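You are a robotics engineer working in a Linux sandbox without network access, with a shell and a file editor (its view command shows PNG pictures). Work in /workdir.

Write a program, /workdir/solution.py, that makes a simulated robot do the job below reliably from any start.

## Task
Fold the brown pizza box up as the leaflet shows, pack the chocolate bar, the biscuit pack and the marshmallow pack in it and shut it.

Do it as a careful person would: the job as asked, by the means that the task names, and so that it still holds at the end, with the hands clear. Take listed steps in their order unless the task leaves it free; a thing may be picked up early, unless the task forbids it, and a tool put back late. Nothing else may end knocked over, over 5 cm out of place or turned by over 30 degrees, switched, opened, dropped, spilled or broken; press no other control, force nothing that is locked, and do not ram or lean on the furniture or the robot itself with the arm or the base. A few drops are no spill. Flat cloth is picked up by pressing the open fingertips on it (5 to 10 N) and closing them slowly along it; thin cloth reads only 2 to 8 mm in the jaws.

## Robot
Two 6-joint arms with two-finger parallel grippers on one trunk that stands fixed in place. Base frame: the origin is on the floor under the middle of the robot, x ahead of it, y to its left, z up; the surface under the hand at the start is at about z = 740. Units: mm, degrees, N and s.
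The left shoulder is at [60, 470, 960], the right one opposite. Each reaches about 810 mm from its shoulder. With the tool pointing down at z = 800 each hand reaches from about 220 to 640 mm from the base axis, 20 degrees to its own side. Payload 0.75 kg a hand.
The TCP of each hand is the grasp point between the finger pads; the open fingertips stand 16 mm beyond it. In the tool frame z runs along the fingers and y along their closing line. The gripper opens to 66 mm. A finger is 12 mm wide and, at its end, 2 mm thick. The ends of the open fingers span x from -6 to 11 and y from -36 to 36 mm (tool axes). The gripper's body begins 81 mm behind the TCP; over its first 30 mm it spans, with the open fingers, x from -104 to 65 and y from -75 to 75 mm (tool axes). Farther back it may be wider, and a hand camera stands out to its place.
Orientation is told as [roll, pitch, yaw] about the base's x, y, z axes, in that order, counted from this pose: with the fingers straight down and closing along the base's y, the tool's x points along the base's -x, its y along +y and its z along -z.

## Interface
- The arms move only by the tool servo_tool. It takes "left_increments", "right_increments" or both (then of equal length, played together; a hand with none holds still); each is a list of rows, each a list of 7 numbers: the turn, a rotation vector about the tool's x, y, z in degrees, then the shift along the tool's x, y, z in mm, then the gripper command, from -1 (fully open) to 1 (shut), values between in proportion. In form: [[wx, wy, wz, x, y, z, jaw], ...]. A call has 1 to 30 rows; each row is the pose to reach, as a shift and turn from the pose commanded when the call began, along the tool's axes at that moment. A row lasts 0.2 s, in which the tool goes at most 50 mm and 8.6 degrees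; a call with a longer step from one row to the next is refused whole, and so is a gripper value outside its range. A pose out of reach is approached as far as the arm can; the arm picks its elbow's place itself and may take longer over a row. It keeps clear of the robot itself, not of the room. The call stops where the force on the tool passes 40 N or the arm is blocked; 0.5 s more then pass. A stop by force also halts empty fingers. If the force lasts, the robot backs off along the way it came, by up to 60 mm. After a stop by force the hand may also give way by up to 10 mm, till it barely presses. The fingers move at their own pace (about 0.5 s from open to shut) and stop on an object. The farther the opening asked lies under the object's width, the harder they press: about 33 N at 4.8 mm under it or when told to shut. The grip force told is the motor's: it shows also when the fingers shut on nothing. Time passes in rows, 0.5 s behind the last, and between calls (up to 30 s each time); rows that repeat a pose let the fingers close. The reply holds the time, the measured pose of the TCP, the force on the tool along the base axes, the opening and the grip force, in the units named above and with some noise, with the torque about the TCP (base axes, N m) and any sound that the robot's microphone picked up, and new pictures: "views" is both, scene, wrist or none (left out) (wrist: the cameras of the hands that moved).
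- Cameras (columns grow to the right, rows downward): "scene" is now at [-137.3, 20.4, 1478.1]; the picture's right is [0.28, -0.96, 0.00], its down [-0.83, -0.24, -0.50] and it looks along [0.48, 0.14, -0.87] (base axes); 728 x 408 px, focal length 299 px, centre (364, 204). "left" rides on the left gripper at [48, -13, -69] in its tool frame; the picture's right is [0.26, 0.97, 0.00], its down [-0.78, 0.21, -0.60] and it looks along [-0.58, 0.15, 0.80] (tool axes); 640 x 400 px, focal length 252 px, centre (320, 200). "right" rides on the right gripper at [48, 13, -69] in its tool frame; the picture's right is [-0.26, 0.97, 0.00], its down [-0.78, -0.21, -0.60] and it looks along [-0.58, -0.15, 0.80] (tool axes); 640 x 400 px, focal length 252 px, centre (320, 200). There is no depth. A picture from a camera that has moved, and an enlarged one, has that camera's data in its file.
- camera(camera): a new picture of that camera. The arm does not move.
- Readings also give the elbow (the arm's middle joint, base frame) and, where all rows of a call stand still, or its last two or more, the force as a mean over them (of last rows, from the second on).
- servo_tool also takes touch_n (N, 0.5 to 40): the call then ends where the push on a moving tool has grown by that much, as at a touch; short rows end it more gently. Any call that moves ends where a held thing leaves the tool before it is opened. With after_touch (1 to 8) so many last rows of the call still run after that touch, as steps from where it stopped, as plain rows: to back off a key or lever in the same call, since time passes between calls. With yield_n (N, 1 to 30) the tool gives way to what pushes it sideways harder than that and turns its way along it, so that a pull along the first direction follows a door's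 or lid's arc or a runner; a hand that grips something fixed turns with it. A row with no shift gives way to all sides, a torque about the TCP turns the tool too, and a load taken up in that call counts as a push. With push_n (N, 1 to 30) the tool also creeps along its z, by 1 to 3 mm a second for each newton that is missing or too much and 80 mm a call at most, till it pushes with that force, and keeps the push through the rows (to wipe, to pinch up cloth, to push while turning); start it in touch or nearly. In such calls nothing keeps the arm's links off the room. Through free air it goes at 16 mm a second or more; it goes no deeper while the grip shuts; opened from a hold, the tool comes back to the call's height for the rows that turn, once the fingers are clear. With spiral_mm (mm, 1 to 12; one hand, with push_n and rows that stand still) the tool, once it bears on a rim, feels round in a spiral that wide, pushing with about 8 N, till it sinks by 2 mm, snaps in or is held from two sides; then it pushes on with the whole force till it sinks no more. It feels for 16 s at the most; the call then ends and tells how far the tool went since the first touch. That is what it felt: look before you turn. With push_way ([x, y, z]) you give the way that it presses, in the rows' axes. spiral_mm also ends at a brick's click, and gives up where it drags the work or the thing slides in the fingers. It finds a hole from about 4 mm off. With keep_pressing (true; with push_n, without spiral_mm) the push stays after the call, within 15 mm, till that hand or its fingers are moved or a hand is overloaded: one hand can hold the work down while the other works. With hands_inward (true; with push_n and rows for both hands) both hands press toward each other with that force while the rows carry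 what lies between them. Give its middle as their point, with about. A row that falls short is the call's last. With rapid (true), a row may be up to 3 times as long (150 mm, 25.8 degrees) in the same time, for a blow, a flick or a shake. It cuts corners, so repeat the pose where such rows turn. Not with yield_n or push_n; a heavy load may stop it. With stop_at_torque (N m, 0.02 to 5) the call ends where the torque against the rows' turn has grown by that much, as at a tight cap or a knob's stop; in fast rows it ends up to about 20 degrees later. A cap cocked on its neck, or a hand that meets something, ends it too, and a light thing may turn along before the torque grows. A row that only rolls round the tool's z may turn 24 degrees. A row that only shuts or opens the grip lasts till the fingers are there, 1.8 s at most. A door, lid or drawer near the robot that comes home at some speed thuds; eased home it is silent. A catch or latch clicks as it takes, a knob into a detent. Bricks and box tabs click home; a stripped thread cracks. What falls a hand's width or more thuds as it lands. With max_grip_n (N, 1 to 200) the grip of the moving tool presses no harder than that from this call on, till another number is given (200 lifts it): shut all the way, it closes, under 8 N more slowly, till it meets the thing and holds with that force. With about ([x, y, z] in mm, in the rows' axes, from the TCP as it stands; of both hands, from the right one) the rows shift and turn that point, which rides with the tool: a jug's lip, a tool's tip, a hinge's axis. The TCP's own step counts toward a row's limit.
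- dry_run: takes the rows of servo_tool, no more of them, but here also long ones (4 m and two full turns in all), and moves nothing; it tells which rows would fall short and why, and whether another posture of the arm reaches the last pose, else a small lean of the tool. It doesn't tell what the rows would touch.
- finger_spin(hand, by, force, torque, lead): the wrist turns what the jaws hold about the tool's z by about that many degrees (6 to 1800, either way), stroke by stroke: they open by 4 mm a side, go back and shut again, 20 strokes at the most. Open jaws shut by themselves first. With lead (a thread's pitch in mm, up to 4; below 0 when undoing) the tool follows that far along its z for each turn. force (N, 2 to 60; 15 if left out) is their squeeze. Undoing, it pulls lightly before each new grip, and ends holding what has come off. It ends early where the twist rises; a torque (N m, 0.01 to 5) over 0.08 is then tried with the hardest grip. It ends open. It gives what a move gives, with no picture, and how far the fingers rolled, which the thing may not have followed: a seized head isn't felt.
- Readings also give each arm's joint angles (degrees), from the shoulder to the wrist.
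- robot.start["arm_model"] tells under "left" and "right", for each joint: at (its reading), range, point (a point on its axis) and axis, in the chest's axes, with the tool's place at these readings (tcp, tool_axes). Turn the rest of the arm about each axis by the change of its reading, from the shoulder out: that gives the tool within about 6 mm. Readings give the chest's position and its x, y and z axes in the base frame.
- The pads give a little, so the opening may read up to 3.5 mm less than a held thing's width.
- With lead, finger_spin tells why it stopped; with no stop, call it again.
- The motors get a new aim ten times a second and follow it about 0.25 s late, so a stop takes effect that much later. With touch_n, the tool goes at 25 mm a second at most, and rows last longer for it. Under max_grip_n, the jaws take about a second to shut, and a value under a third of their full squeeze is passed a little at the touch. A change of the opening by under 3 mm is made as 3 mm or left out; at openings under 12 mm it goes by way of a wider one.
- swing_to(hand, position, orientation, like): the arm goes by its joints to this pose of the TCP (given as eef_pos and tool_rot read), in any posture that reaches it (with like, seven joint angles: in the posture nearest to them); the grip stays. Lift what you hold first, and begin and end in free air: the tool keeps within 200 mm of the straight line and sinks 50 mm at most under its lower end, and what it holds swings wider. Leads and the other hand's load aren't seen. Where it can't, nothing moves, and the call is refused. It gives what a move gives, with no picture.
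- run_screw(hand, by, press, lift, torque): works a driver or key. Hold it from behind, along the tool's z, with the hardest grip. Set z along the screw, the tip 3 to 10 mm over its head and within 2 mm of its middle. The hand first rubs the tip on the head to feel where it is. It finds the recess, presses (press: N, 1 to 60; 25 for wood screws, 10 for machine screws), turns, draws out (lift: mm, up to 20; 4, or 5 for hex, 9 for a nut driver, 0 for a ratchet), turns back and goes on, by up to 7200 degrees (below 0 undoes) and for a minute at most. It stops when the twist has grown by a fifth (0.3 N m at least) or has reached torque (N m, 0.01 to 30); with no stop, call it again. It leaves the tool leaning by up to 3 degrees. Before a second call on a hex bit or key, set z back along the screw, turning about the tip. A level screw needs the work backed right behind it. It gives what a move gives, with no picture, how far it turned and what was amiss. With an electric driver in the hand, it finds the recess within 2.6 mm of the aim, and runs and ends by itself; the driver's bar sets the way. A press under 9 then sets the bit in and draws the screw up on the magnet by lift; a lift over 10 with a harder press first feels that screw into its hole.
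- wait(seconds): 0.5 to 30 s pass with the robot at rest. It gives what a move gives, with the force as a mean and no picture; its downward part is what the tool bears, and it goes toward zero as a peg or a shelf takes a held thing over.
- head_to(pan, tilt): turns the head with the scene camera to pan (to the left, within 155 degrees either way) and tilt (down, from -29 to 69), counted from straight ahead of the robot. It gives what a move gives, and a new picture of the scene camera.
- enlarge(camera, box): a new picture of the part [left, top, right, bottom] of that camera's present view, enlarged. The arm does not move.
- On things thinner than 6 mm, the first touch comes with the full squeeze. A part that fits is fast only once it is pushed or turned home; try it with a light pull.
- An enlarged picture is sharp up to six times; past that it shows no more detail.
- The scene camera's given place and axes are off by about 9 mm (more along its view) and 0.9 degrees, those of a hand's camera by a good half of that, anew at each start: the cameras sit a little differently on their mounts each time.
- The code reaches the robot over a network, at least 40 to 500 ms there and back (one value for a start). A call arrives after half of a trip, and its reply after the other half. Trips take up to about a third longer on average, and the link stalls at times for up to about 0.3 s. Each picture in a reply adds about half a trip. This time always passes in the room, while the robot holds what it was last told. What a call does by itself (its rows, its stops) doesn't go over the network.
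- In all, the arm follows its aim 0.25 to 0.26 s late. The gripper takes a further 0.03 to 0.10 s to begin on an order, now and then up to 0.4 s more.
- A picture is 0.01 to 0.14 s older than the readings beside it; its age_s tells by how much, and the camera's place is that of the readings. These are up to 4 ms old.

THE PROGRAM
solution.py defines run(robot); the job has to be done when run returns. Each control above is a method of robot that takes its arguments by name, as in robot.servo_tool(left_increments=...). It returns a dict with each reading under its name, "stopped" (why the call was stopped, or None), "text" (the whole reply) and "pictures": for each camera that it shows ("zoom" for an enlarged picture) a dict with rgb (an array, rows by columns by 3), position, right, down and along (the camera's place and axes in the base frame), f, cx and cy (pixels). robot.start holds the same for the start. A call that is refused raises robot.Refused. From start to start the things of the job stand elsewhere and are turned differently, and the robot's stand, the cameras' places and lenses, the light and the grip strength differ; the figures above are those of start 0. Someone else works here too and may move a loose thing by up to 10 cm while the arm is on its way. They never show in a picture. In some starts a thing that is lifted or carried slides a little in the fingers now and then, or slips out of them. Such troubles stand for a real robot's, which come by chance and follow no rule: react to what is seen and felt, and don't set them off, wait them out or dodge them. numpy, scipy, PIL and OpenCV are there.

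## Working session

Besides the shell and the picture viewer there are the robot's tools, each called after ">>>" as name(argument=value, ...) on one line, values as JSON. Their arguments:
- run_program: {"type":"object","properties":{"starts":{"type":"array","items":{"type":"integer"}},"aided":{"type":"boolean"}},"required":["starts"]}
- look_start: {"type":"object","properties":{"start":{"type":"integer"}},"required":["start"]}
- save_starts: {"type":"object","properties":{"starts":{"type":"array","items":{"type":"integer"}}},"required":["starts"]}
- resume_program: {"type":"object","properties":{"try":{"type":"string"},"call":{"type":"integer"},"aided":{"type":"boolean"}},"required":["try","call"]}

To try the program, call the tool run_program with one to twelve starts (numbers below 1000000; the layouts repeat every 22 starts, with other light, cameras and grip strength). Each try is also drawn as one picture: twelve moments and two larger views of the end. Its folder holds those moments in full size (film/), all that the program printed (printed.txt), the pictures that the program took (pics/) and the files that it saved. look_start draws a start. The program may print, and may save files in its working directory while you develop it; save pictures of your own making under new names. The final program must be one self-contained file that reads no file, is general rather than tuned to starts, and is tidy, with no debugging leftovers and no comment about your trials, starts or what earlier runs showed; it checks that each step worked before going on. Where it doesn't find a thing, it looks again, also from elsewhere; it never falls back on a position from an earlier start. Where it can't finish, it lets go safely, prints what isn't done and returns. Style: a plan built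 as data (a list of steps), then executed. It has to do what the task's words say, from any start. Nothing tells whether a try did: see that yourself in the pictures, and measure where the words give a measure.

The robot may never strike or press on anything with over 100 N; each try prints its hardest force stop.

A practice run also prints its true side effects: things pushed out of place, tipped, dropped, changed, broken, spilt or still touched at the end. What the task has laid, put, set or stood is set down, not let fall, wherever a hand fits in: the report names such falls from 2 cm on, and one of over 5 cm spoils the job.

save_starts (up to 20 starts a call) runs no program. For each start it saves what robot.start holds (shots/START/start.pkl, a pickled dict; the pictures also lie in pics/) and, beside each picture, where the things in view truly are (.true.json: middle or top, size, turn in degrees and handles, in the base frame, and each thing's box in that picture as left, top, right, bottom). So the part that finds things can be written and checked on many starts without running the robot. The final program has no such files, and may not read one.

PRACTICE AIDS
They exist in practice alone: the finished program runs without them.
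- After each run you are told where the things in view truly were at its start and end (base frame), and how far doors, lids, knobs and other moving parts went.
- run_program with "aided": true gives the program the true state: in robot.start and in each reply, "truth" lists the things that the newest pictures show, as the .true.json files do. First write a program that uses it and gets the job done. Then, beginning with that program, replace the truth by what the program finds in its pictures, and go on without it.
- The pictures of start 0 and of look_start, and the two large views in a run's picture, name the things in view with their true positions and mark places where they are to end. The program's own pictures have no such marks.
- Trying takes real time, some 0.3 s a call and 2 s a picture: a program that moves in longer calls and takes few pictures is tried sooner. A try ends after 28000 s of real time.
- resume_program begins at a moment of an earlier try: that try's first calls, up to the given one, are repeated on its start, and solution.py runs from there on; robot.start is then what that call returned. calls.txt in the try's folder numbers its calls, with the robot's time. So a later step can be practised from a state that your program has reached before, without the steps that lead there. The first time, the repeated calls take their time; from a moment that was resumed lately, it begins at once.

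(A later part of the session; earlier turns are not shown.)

```bash
cd /workdir; ls; wc -l src/*
```

```text
L
S
__pycache__
build.py
dev
mk.sh
pics
runs
shots
solution.py
src
start0
tmp
   49 src/a_head.py
   64 src/b_arm.py
  104 src/c_card.py
  321 src/d_eye.py
  138 src/e_move.py
  917 src/f_job.py
   53 src/g_plan.py
 1646 total
```

```bash
cd /workdir; sed -n 1,470p src/f_job.py
```

```text
# ---------------------------------------------------------------------------------------- the handwork

HOME = {'left': np.array([300., 380, 1000]), 'right': np.array([300., -400, 1050])}
OTHER = {'left': 'right', 'right': 'left'}
REST = np.zeros(3)
STATION = np.array([418., -44, 182])                    # where both arms reach all of the box: x, y, yaw
HEAD = (0, 55), (18, 52), (-15, 60)                     # pan and tilt from which the head looks, in turn
GRASP = 11.                                             # how deep a panel is pinched
BITE = 13.                                              # how far below its top a pack is gripped
PRIED = 18.                                             # the angle at which a panel stays after it has been pried up


def strain(hand, p, R):
    """How awkward a pose is for an arm: under 1 where it is well within reach."""
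    q = joints_of(hand, p, R)
    reach = np.linalg.norm(p - HAND * R[:, 2] - SHOULDER[hand])
    body = GRIPPER[hand] @ R.T + p
    plate = np.minimum(PLATE[0] - body[:, 0], PLATE[1] - body[:, 2]).max()
    return max((reach - 520) / 65, (q[1] + 40) / 27, (abs(q[3]) - 90) / 60, (abs(q[5]) - 110) / 45, (abs(q[4] - 70) - 25) / 28,
               1.5 + plate / 20, 1.5 + (TABLE - body[:, 2].min()) / 20)


def apart(points, hand, goal):
    """How far some points keep from the body of a gripper."""
    points = (points - goal.p) @ goal.R
    return min(np.maximum(part[0] - points, points - part[-1]).max(1).min() for part in BLOCKS[hand])


def body(hand, goal):
    return SKIN[hand] @ goal.R.T + goal.p


def low_corner(R):
    """The place on a fingertip's edge that comes down first, along the tool's x."""
    return 2.5 - 8.5 * np.clip(8 * R[2, 0], -1, 1)


def standoff(R, finger, normal, depth):
    """How far the low corner of a pad is from an upright panel that this finger touches, reaching so deep."""
    corners = np.array([[x + flare * h - low_corner(R), finger * thick * (2 + .4 * h), -h]
                        for x, flare in ((-6, -.3), (11, .3)) for thick in (0, 1) for h in (0, -depth / R[2, 2])])
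    return -(corners @ R.T @ normal).min()


class Crease:
    """A level crease in the box frame: a point of it, the way its flat panel lies, the panel's length,
    and how far from upright a tool that pinches the panel has room to roll."""

    def __init__(self, name, point, out, length, most_roll=40):
        self.name, self.point, self.out, self.length = name, np.array([*point, CARD / 2]), out, length
        self.axis, self.most_roll = np.cross(out, Z), most_roll

    def turned(self, angle):
        return turn(self.axis * angle)

    def spot(self, angle, radius, outside=0.):
        """A point that turns with the panel, that far from the crease and that far off its middle plane."""
        return self.point + self.turned(angle) @ (radius * self.out - outside * Z)


class Job:
    def __init__(self, robot):
        self.eye = Eye()
        self.arms = Arms(robot, self.eye)
        self.overview = self.view = None
        self.tuck = 101                                 # how far the flap was last folded to get it in

    # ----- poses in the box frame

    def at(self, point, R, finger=0., width=None, push=None, free=False):
        """The goal that puts a fingertip at a point; finger is its place along the closing line."""
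        origin, B = self.eye.box()
        return Goal(origin + B @ (point - R @ [low_corner(R), finger, TIP_Z]), B @ R, width,
                    None if push is None else B @ push, free)

    def home(self, hand):
        toward = unit((HOME[hand] - SHOULDER[hand]) * [1, 1, 0])
        return Goal(HOME[hand], frame(-Z, np.cross(Z, toward)), None, REST, free=True)

    def lifted(self, hand, height):
        goal = self.arms.goal[hand]
        return Goal(goal.p + Z * max(0, TABLE + height - goal.p[2]), push=REST)

    def relaxed(self, hand, opening):
        """The goal at which a hand stops pressing and opens by so much, without moving."""
        return Goal(*self.arms.pose(hand), min(OPEN, self.arms.width(hand) + opening), REST)

    # ----- looking

    def take_in(self, camera, picture, search=None, **options):
        """Fits the estimate to a picture; gives the share of the box's outline that matches."""
        if DEV.fake: return 1  # DEV
        DEV.keep(self, camera, picture, dict(options, search=search))  # DEV
        self.view = View(camera, picture, self.arms.reply)
        if search:
            self.eye.search(self.view, *search)
        share = self.eye.update(self.view, **options)
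        DEV.draw(self)  # DEV
        return share

    def turn_head(self, pan, tilt):
        reply = self.arms.call('head_to', pan=pan, tilt=tilt)
        self.overview = View('scene', reply['pictures']['scene'], reply)

    def zoom(self, points):
        """An enlarged picture from the head of the part of the room around these points."""
        view = self.overview
        uv = view.project(self.eye.camera(view), points)
        half = min(.49, ((np.ptp(uv, axis=0) / 2 + 10) / view.size).max()) * view.size
        middle = np.clip((uv.min(0) + uv.max(0)) / 2, half, view.size - half)
        return self.arms.call('enlarge', camera='scene', box=[int(v) for v in np.r_[middle - half, middle + half]])['pictures']['zoom']

    def look_from_head(self, names, shift):
        picture = self.zoom(np.vstack(self.eye.box_hulls()))
        return self.take_in('scene', picture, names and (names, shift), reaches=(24, 14, 8, 4, 3))

    def seek_box(self, turns, names, before, share=0.):
        """Seeks the box all over the table, if need be with the head turned otherwise, for a better fit than it has."""
        best = share, self.eye.state()
        for pan, tilt in HEAD:
            self.eye.restore(before)
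            self.turn_head(pan, tilt)
            self.eye.find_box(self.overview, turns)
            share = self.look_from_head([*self.eye.limp, *names], 12)
            DEV.state(self, 'sought')  # DEV
            if share > best[0]:
                best = share, self.eye.state()
            if best[0] > .45:
                return self.eye.restore(best[1])
        self.eye.restore(before)
        raise Failed('the box is not to be seen')

    def recheck(self, *names):
        """Follows the box, and the creases named, in a picture from the head; gives how far it has moved."""
        before, pose = self.eye.state(), self.eye.x[Eye.BOX]
        self.eye.loosen(6, 1.5)
        share = self.look_from_head(names, 24)
        if share < .6:
            self.seek_box(np.arange(-45, 46, 3), names, before, share)
        return np.linalg.norm((self.eye.x[Eye.BOX] - pose) * [1, 1, 3])

    def glance(self, hand):
        """Follows the box in a picture from the head, and in the one that the last move brought from this hand."""
        picture = self.arms.reply['pictures'][hand]
        if self.recheck() > 25:
            raise Failed('the box has moved')
        before = self.eye.state()
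        if self.take_in(hand, picture, reaches=(8, 4, 3)) < .45:
            DEV.log('poor hand fit', round(self.eye.share, 2))  # DEV
            self.eye.restore(before)

    def gauge(self, name, low=40, high=130):
        """The angle of a standing panel, by its cut edge in the last picture; where that does not show, the estimate."""
        if DEV.fake: return self.eye.angle(name)  # DEV
        angle = self.eye.flutes(self.view, name, np.arange(low, high, 1.))
        DEV.log('gauge', name, angle and round(angle, 1), round(self.eye.ripple.max(), 2), round(self.eye.angle(name), 1), DEV.true(name))  # DEV
        if angle is not None:
            self.eye.expect(name, angle, 3)
        return self.eye.angle(name)

    # ----- getting ready

    def survey(self):
        """Finds the flat blank."""
        self.arms.move({hand: [self.lifted(hand, 260), self.home(hand), Goal(width=OPEN)] for hand in HANDS})
        if DEV.fake: return self.turn_head(0, 55), self.eye.forget(Eye.BOX, DEV.fake, [1, 1, 1])  # DEV
        self.eye.x[Eye.BOX] = STATION
        self.seek_box(np.arange(-180, 180, 3), [], self.eye.state())

    def calibrate(self):
        """Each hand looks at the flat blank in several postures, which tells where it truly is."""
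        (origin, B), before, shares = self.eye.box(), self.eye.state(), {hand: [] for hand in HANDS}
        for veer, lean, roll, height in ((0, 30, 0, 130), (40, 35, -30, 110), (-40, 35, 30, 110), (0, 25, 70, 90), (0, 25, -70, 90)):
            paths = {}
            for hand, spot in (('left', -130 * Y), ('right', 190 * Y)):
                spot = np.maximum(origin + B @ spot, [STATION[0], -np.inf, 0])
                toward = turn(Z * veer) @ unit((spot - SHOULDER[hand]) * [1, 1, 0])
                R = turn(np.cross(toward, Z) * lean) @ frame(-Z, np.cross(Z, toward)) @ turn(Z * roll)
                sight = R @ [-.3, 0, 1]
                paths[hand] = [Goal(spot + sight * height / sight[2] * [.5, .5, 1], R, OPEN, free=True), Goal()]
            pictures = self.arms.move(paths, views='wrist')['pictures']
            for hand in HANDS:
                reaches = (14, 8, 4, 3) if shares[hand] else (36, 24, 14, 8, 4, 3)
                shares[hand].append(self.take_in(hand, pictures[hand], reaches=reaches))
        self.clear(*HANDS, height=200)
        DEV.log(*[(np.int32(100 * np.array(shares[hand])), self.eye.x[Eye.ERROR[hand]]) for hand in HANDS])  # DEV
        if min(np.sort(shares[hand])[1] for hand in HANDS) < .5 or self.recheck() > 5:
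            self.eye.restore(before)
            raise Failed("the hands' pictures do not agree with the head's")

    # ----- holding and pinching

    def tool(self, lean, toward, closing):
        """Tool axes (box frame): fingers leaning from straight down toward a level direction."""
        return frame(turn(np.cross(toward, Z) * lean) @ -Z, closing)

    def cost(self, hand, goals):
        """Under 1 if all these goals are within reach and clear of everything."""
        return max(max(strain(hand, goal.p, goal.R), 1.5 - self.room(hand, goal) / 16, .5) for goal in goals)

    def room(self, hand, goal):
        """How far the body of the gripper keeps from the card and from the other gripper."""
        (origin, B), other = self.eye.box(), self.arms.goal[OTHER[hand]]
        card = place(panel_frames(self.eye.x[Eye.ANGLES]), EDGE_PANEL, EDGE_POINT) @ B.T + origin
        return min(apart(card, hand, goal), apart(body(OTHER[hand], other), hand, goal) - 15,
                   apart(body(hand, goal), OTHER[hand], other) - 15)

    def go_over(self, hand, goal, height=150, check=False, **options):
        """Brings a hand through free air to a goal and trims it there; with check, sees that the box is still in place."""
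        last = self.arms.goal[hand]
        if np.linalg.norm((goal.p - last.p)[:2]) < 15 and np.linalg.norm(turn_of(goal.R @ last.R.T)) < 10:
            height = 0
        above = Goal(goal.p + Z * max(0, TABLE + height - goal.p[2]), goal.R, goal.width, REST, free=True)
        routes = [[self.lifted(hand, height), Goal(above.p + back * unit(HOME[hand] - above.p), goal.R, goal.width, REST, free=True), above]
                  for back in (0, 80, 160)]
        route = max(routes, key=lambda route: min(8, *[self.room(hand, row) for row in self.arms.rows(hand, route, 30, 12)[1:]]))
        self.arms.move({hand: route + [goal, Goal()]}, **options)
        self.arms.trim(hand)
        if check and self.recheck() > 25:
            raise Failed('the box has moved')

    def bear_down(self, hand, goal, force, start=2):
        """Sets a hand down and makes it press with that force."""
        near = [Goal(goal.p + start * Z, goal.R, goal.width, REST)] if start else []
        self.arms.move({hand: near + [Goal(goal.p, goal.R, goal.width, -force * Z), Goal(), Goal()]}, speed=6)
        self.press(hand, force)

    def press(self, hand, force):
        for _ in range(4):
            lack = force - self.arms.force(hand)[2]
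            if abs(lack) < 2.5 or DEV.fake: break  # DEV
            if abs(lack) < 2.5:
                break
            self.arms.move({hand: [Goal(push=self.arms.goal[hand].push - np.clip(1.3 * lack, -8, 9) * Z), Goal(), Goal()]})

    def hold(self, hand, point, toward, force=20., later=lambda goal: goal):
        """Presses the box on the table with both open fingertips; later tells where a goal is yet to be taken."""
        tools = [turn(Z * veer * toward[1]) @ self.tool(lean, toward, s * np.cross(Z, toward))
                 for lean in (15, 22, 30, 38, 45) for s in (1, -1) for veer in (0, 25)]
        R = min(tools, key=lambda R: self.cost(hand, [self.at(point, R), later(self.at(point, R))])
                + (GRIPPER[hand] @ R.T @ toward).max() / 100 + (1 + R[2, 2]) + abs(R[0, 2]) / 4)
        self.go_over(hand, self.at(point + 15 * Z, R, width=OPEN), check=True)
        self.bear_down(hand, self.at(point, R), force)
        DEV.hand(self, hand, f'hold {R[:, 2] * 10}')  # DEV

    def clear(self, *hands, height=170):
        self.arms.move({hand: [self.relaxed(hand, 0), self.lifted(hand, height), self.home(hand), Goal()] for hand in hands})
        for hand in hands:
            self.arms.trim(hand)

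    def withdraw(self):
        """Lets go of whatever is held or pressed, and takes both hands clear."""
        arms = self.arms
        for hand in HANDS:
            arms.take_over(hand, min(OPEN, arms.width(hand)))
            p, R = arms.pose(hand)
            if p[2] < TABLE + 220:
                arms.attempt({hand: [Goal(), self.relaxed(hand, 16), Goal(), Goal(), Goal(p - 30 * R[:, 2] + 40 * Z)]}, speed=14)
        arms.attempt({hand: [self.lifted(hand, 200), self.home(hand), Goal(width=OPEN)] for hand in HANDS})
        for hand in HANDS:
            arms.trim(hand)

    def drag(self, slack):
        """Slides the box to the station, unless it is that near, with the fingertips pressed on its floor and its flat lid."""
        arms, spots = self.arms, {'left': (np.array([0, 5 if self.eye.angle('right front ear') > 45 else -70, CARD]), Y)}
        if self.eye.angle('back') < 15:
            spots['right'] = np.array([-25, 215, CARD]), -Y

        def way():
            off = STATION - self.eye.x[Eye.BOX]
            return np.r_[off[:2], wrap(off[2]) * (len(spots) - 1)]

        def along(goal, share=1.):
            origin, T = self.eye.box()[0], turn(Z * share * way()[2])
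            p = origin + share * way() * [1, 1, 0] + T @ (goal.p - origin)
            return Goal(p, T @ goal.R, None, None if goal.push is None else goal.push * Z + 4 * (p - goal.p) / max(6, np.linalg.norm(p - goal.p)))
        for _ in range(4):
            if (abs(way()) < slack).all():
                return
            for hand, (point, toward) in spots.items():
                self.hold(hand, point, toward, 11, along)
            for _ in range(5):
                shares = np.linspace(0, 1, 3 + int(np.linalg.norm(way() * [1, 1, 4]) / 7))[1:]
                moved = arms.attempt({hand: [along(arms.goal[hand], share) for share in shares] + [Goal()] for hand in spots})
                self.eye.forget(Eye.BOX, self.eye.x[Eye.BOX] + way() * (.8 if len(shares) > 5 else .4), [4, 4, 2])
                if DEV.fake: self.eye.x[Eye.BOX] += way()  # DEV
                self.recheck()
                DEV.log('dragged', way(), *[np.int32(arms.force(hand)) for hand in spots], *[arms.goal[hand].p - arms.pose(hand)[0] for hand in spots])  # DEV
                if not moved or (abs(way()) < (5, 6, 1.5)).all():
                    break
            self.clear(*spots)
            self.recheck()
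            DEV.state(self, 'dragged')  # DEV
        raise Failed('the box could not be brought within reach')

    def outer(self, crease, base, point, roll, width, command=None, push=None):
        """The goal that puts the finger on the outer side of a crease at a point, the tool rolled about it."""
        return self.at(point, crease.turned(roll) @ base, np.sign(base[:, 1] @ crease.out) * width / 2, command, push)

    def inner(self, crease, base, point, roll, width, command=None, push=None):
        return self.outer(crease, base, point, roll, -width, command, push)

    def seat(self, hand, crease, base, pin):
        """Sets the open fingers down astride a flat panel, the inner one pinning the card and the outer one
        just clear of the table; gives the roll at which that is so."""
        arms, roll, idle = self.arms, -3.3, self.arms.torque(hand)
        self.bear_down(hand, self.inner(crease, base, pin, roll, OPEN), 20)
        while roll < 2:
            B = self.eye.box()[1]
            closing = B.T @ arms.pose(hand)[1][:, 1]
            drop = -OPEN * closing[2] * np.sign(closing @ crease.out)
            if drop < 2.6 and (idle - arms.torque(hand)) @ B @ crease.axis > .02 * max(8, arms.force(hand)[2]):
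                break
            roll += max(.5, drop - 3)
            arms.move({hand: [self.inner(crease, base, pin, roll, OPEN), Goal()]})
        self.press(hand, 21)
        return roll

    def pry(self, hand, crease, base, inset):
        """Bends a flat panel up with one hand: one fingertip pins the card, the other lifts the panel's edge,
        with pauses in which the crease gives. Tells for how much of the stroke, up to 1, the edge was held."""
        arms, pin, width = self.arms, crease.point - inset * crease.out + CARD / 2 * Z, crease.length + inset

        def goal(roll, command=None, push=None):
            return self.inner(crease, base, pin, roll, np.interp(roll, (20, 38), (width - 2, width - 5)), command, push)
        self.go_over(hand, self.inner(crease, base, pin + 25 * Z, 0, OPEN, OPEN), views='wrist')
        self.glance(hand)
        roll = self.seat(hand, crease, base, pin)
        DEV.hand(self, hand, f'seat {roll:.1f} {arms.goal[hand].push[2]:.0f}', crease.name)  # DEV
        arms.move({hand: [goal(roll, width - 18), Goal(), Goal(), Goal()]}, max_grip_n=13.5)
        stages = [roll + np.r_[-.8, -1.5, np.arange(-1.5, 7, .8)], *np.split(np.linspace(roll + 7.5, 21, 15), 3), np.r_[22.5:39:2, 38.5, 38.5]]
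        push, held = arms.goal[hand].push, 0
        for rolls in stages:
            moved = arms.attempt({hand: [goal(roll, push=push * np.interp(roll, (21, 33), (1, .65))) for roll in rolls]})
            DEV.hand(self, hand, 'stage', crease.name)  # DEV
            if DEV.fake: arms.reply[hand + '_grasp_force'] = 9  # DEV
            if not moved or arms.grip(hand) < 2:
                break
            held += 1
            if held == 1:
                push = push - np.clip(19 - arms.force(hand)[2], 0, 6) * Z
        roll, width = rolls[-1], min(OPEN, arms.width(hand) + 4)
        arms.move({hand: [Goal(push=.4 * arms.goal[hand].push), self.relaxed(hand, 4), Goal(), self.inner(crease, base, pin + 25 * Z, roll, width),
                          self.inner(crease, base, pin + 25 * Z, roll - 8, OPEN, OPEN), self.inner(crease, base, pin + 25 * Z, 0, OPEN), Goal()]},
                  spin=5, views='wrist')
        arms.trim(hand)
        DEV.hand(self, hand, 'rolled', crease.name)  # DEV
        if held > 2:
            self.eye.expect(crease.name, self.eye.angle(crease.name) / 2 + (PRIED if held == len(stages) else 5), 6)
        return held / len(stages)

    def pinch(self, hand, crease, base, rest):
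        """Closes the jaws on a panel that stands open at an angle, rising with its edge; tells whether they hold it."""
        first, path = crease.length * np.sin(np.radians(rest)) - min(5, rest / 5), []
        for angle in np.linspace(rest, 90, 12):
            overlap = np.interp(angle, (55, 88), (first, GRASP))
            width = overlap / np.tan(np.radians(angle)) + CARD / np.sin(np.radians(angle))
            tip = crease.spot(angle, crease.length, CARD / 2) - overlap * Z
            path.append(self.outer(crease, base, tip, 0, width, width - 3 if width > 9 else 0, REST))
        self.arms.move({hand: [Goal(path[0].p, path[0].R), Goal()] + path + [Goal(), Goal()]}, speed=8, max_grip_n=200)
        DEV.hand(self, hand, 'pinched', crease.name)  # DEV
        return self.holds_card(hand)

    def holds_card(self, hand, most=9):
        return .8 < self.arms.width(hand) < most

    def take(self, hand, crease, base, inset=9.5, strokes=1):
        """Gets the edge of a panel between the fingers, upright; one that lies flat is first bent up by so many strokes."""
        rest = min(90, self.eye.angle(crease.name))
        for _ in range(9):
            if rest > 35:
                self.go_over(hand, self.at(crease.spot(rest, crease.length) + 25 * Z, base, width=OPEN), views='wrist')
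            else:
                held = self.pry(hand, crease, base, inset)
                strokes -= held == 1
                stands_clear = held == 0 and self.eye.angle(crease.name) > 12
                if strokes > 0 and not stands_clear:
                    continue
                rest = PRIED
            self.glance(hand)
            DEV.state(self, 'pried')  # DEV
            if self.pinch(hand, crease, base, rest):
                return self.eye.expect(crease.name, 50, 10)
            self.arms.move({hand: [self.relaxed(hand, 20), Goal(), self.lifted(hand, 100)]})
            rest, strokes = PRIED, 1
            self.eye.expect(crease.name, rest, 10)
        raise Failed(f'the {crease.name} could not be lifted')

    def bend(self, hand, crease, base, start, end, **options):
        """Turns a pinched panel about its crease; far over, the tool stops rolling and the panel tilts in the jaws."""
        path = []
        for angle in np.linspace(start, end, int(abs(end - start) / 5) + 2):
            roll = min(angle - 90, crease.most_roll)
            tilt = np.radians(angle - 90 - roll)
            width = GRASP * np.sin(tilt) + CARD * np.cos(tilt)
            push = np.interp(angle, (90, 130, 160), (5, 9, 24) if end > start else (3, 4, 8))
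            path.append(self.outer(crease, base, crease.spot(angle, crease.length - GRASP, CARD / 2), roll, width, push=-push * Z))
        self.arms.move({hand: path + [Goal(), Goal()]}, **options)
        DEV.look(self, hand)  # DEV
        DEV.hand(self, hand, f'bent {end}', crease.name)  # DEV
        if not self.holds_card(hand, 16):
            raise Failed(f'the {crease.name} has slipped from the fingers')

    def press_fold(self, hand, crease, base, fold):
        """Presses a panel that lies far over until the height of the outer fingertip shows that angle, and holds it."""
        arms, finger = self.arms, np.sign(base[:, 1] @ crease.out)
        for _ in range(6):
            (p, R), B = arms.pose(hand), self.eye.box()[1]
            tip = p + R @ [low_corner(B.T @ R), finger * arms.width(hand) / 2, TIP_Z]
            excess = tip[2] - TABLE - crease.spot(fold, crease.length - GRASP, CARD / 2)[2]
            DEV.look(self, hand)  # DEV
            DEV.hand(self, hand, f'excess {excess:.1f}', crease.name)  # DEV
            if excess < .7 or arms.force(hand)[2] > 30:
                break
            arms.move({hand: [Goal(push=arms.goal[hand].push - min(5, 1.5 * excess + 1) * Z), Goal(), Goal()]})
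        arms.move({hand: [Goal(push=.88 * arms.goal[hand].push)] + [Goal()] * 26})

    def choose_base(self, hand, crease, poses):
        """The lean of the tool along a crease that is best for some poses: (point, roll about the crease)."""
        along = np.cross(Z, crease.out)
        tools = [self.tool(lean, along, s * crease.out) for lean in range(-45, 46, 5) for s in (1, -1)]
        return min(tools, key=lambda R: .3 * (1 + R[2, 2]) + self.cost(
            hand, [self.at(point, crease.turned(roll) @ R) for point, roll in poses]))

    def stand(self, crease, anchor, fold, rest, ears=()):
        """Lifts a flat panel while the left hand holds the blank at a spot, and folds it so far that it stays upright."""
        hand = 'right'
        self.hold('left', np.array([*anchor, CARD]), Y)
        base = self.choose_base(hand, crease, [(crease.spot(roll, 25), roll) for roll in (0, 20, 29, 38)]
                                + [(crease.spot(fold, 35), crease.most_roll), (crease.spot(0, 25) + 130 * Z, 0)])
        DEV.log('base', base[:, 2], base[:, 0])  # DEV
        self.take(hand, crease, base, strokes=2 if ears else 1)
        self.clear('left')
        self.bend(hand, crease, base, 90, 130)
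        self.eye.expect(crease.name, 75, 12)
        for name in ears:                               # the flat walls bend them outward
            self.eye.expect(name, -43, 6)
        self.bend(hand, crease, base, 130, fold, max_grip_n=9)
        self.press_fold(hand, crease, base, fold)
        DEV.look(self, hand)  # DEV
        DEV.hand(self, hand, 'held', crease.name)  # DEV
        self.bend(hand, crease, base, fold, 125)
        self.bend(hand, crease, base, 125, rest, max_grip_n=200)
        self.arms.move({hand: [Goal(push=REST), Goal(width=30), Goal(width=OPEN), Goal(), self.lifted(hand, 110)]})
        self.eye.expect(crease.name, min(rest, 97), 3)
        self.clear(hand)
        self.recheck()
        if not -7 < self.gauge(crease.name) - min(rest, 97) < 12:
            raise Failed(f'the {crease.name} does not stay upright')

    def stand_side(self, side):
        sign = SIDES[side]
        self.stand(Crease(side + ' side', (91.5 * sign, 46 - 11 * sign), sign * X, 51.5), (0, -125), 162, 92,
                   (side + ' front ear', side + ' back ear'))

    def steady(self, hand, crease, toward, angle, depth=24., force=10.):
        """Pinches an upright panel and holds it at an angle, pressing it on the table; gives the goal for any angle."""
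        point = crease.spot(angle, crease.length - depth)
        tools = [crease.turned(angle - 90) @ self.tool(lean, toward, s * crease.out) for lean in (22, 30, 38, 45) for s in (1, -1)]
        R = min(tools, key=lambda R: self.cost(hand, [self.at(point, R)]) + (GRIPPER[hand] @ R.T @ toward).max() / 100 + 1 + R[2, 2])
        self.go_over(hand, self.at(point + (depth + 20) * Z, R, width=OPEN), height=120, views='wrist')
        self.glance(hand)
        self.arms.move({hand: [self.at(point, R, width=30), Goal(), Goal(width=16), Goal(width=0), Goal(), Goal(), Goal(push=-force * Z), Goal()]},
                       speed=12, max_grip_n=200)
        DEV.hand(self, hand, 'steady', crease.name)  # DEV
        if not self.holds_card(hand):
            raise Failed(f'the {crease.name} is not between the fingers')
        self.eye.expect(crease.name, angle, 2)
        return lambda other: self.at(crease.spot(other, crease.length - depth), crease.turned(other - angle) @ R)
```

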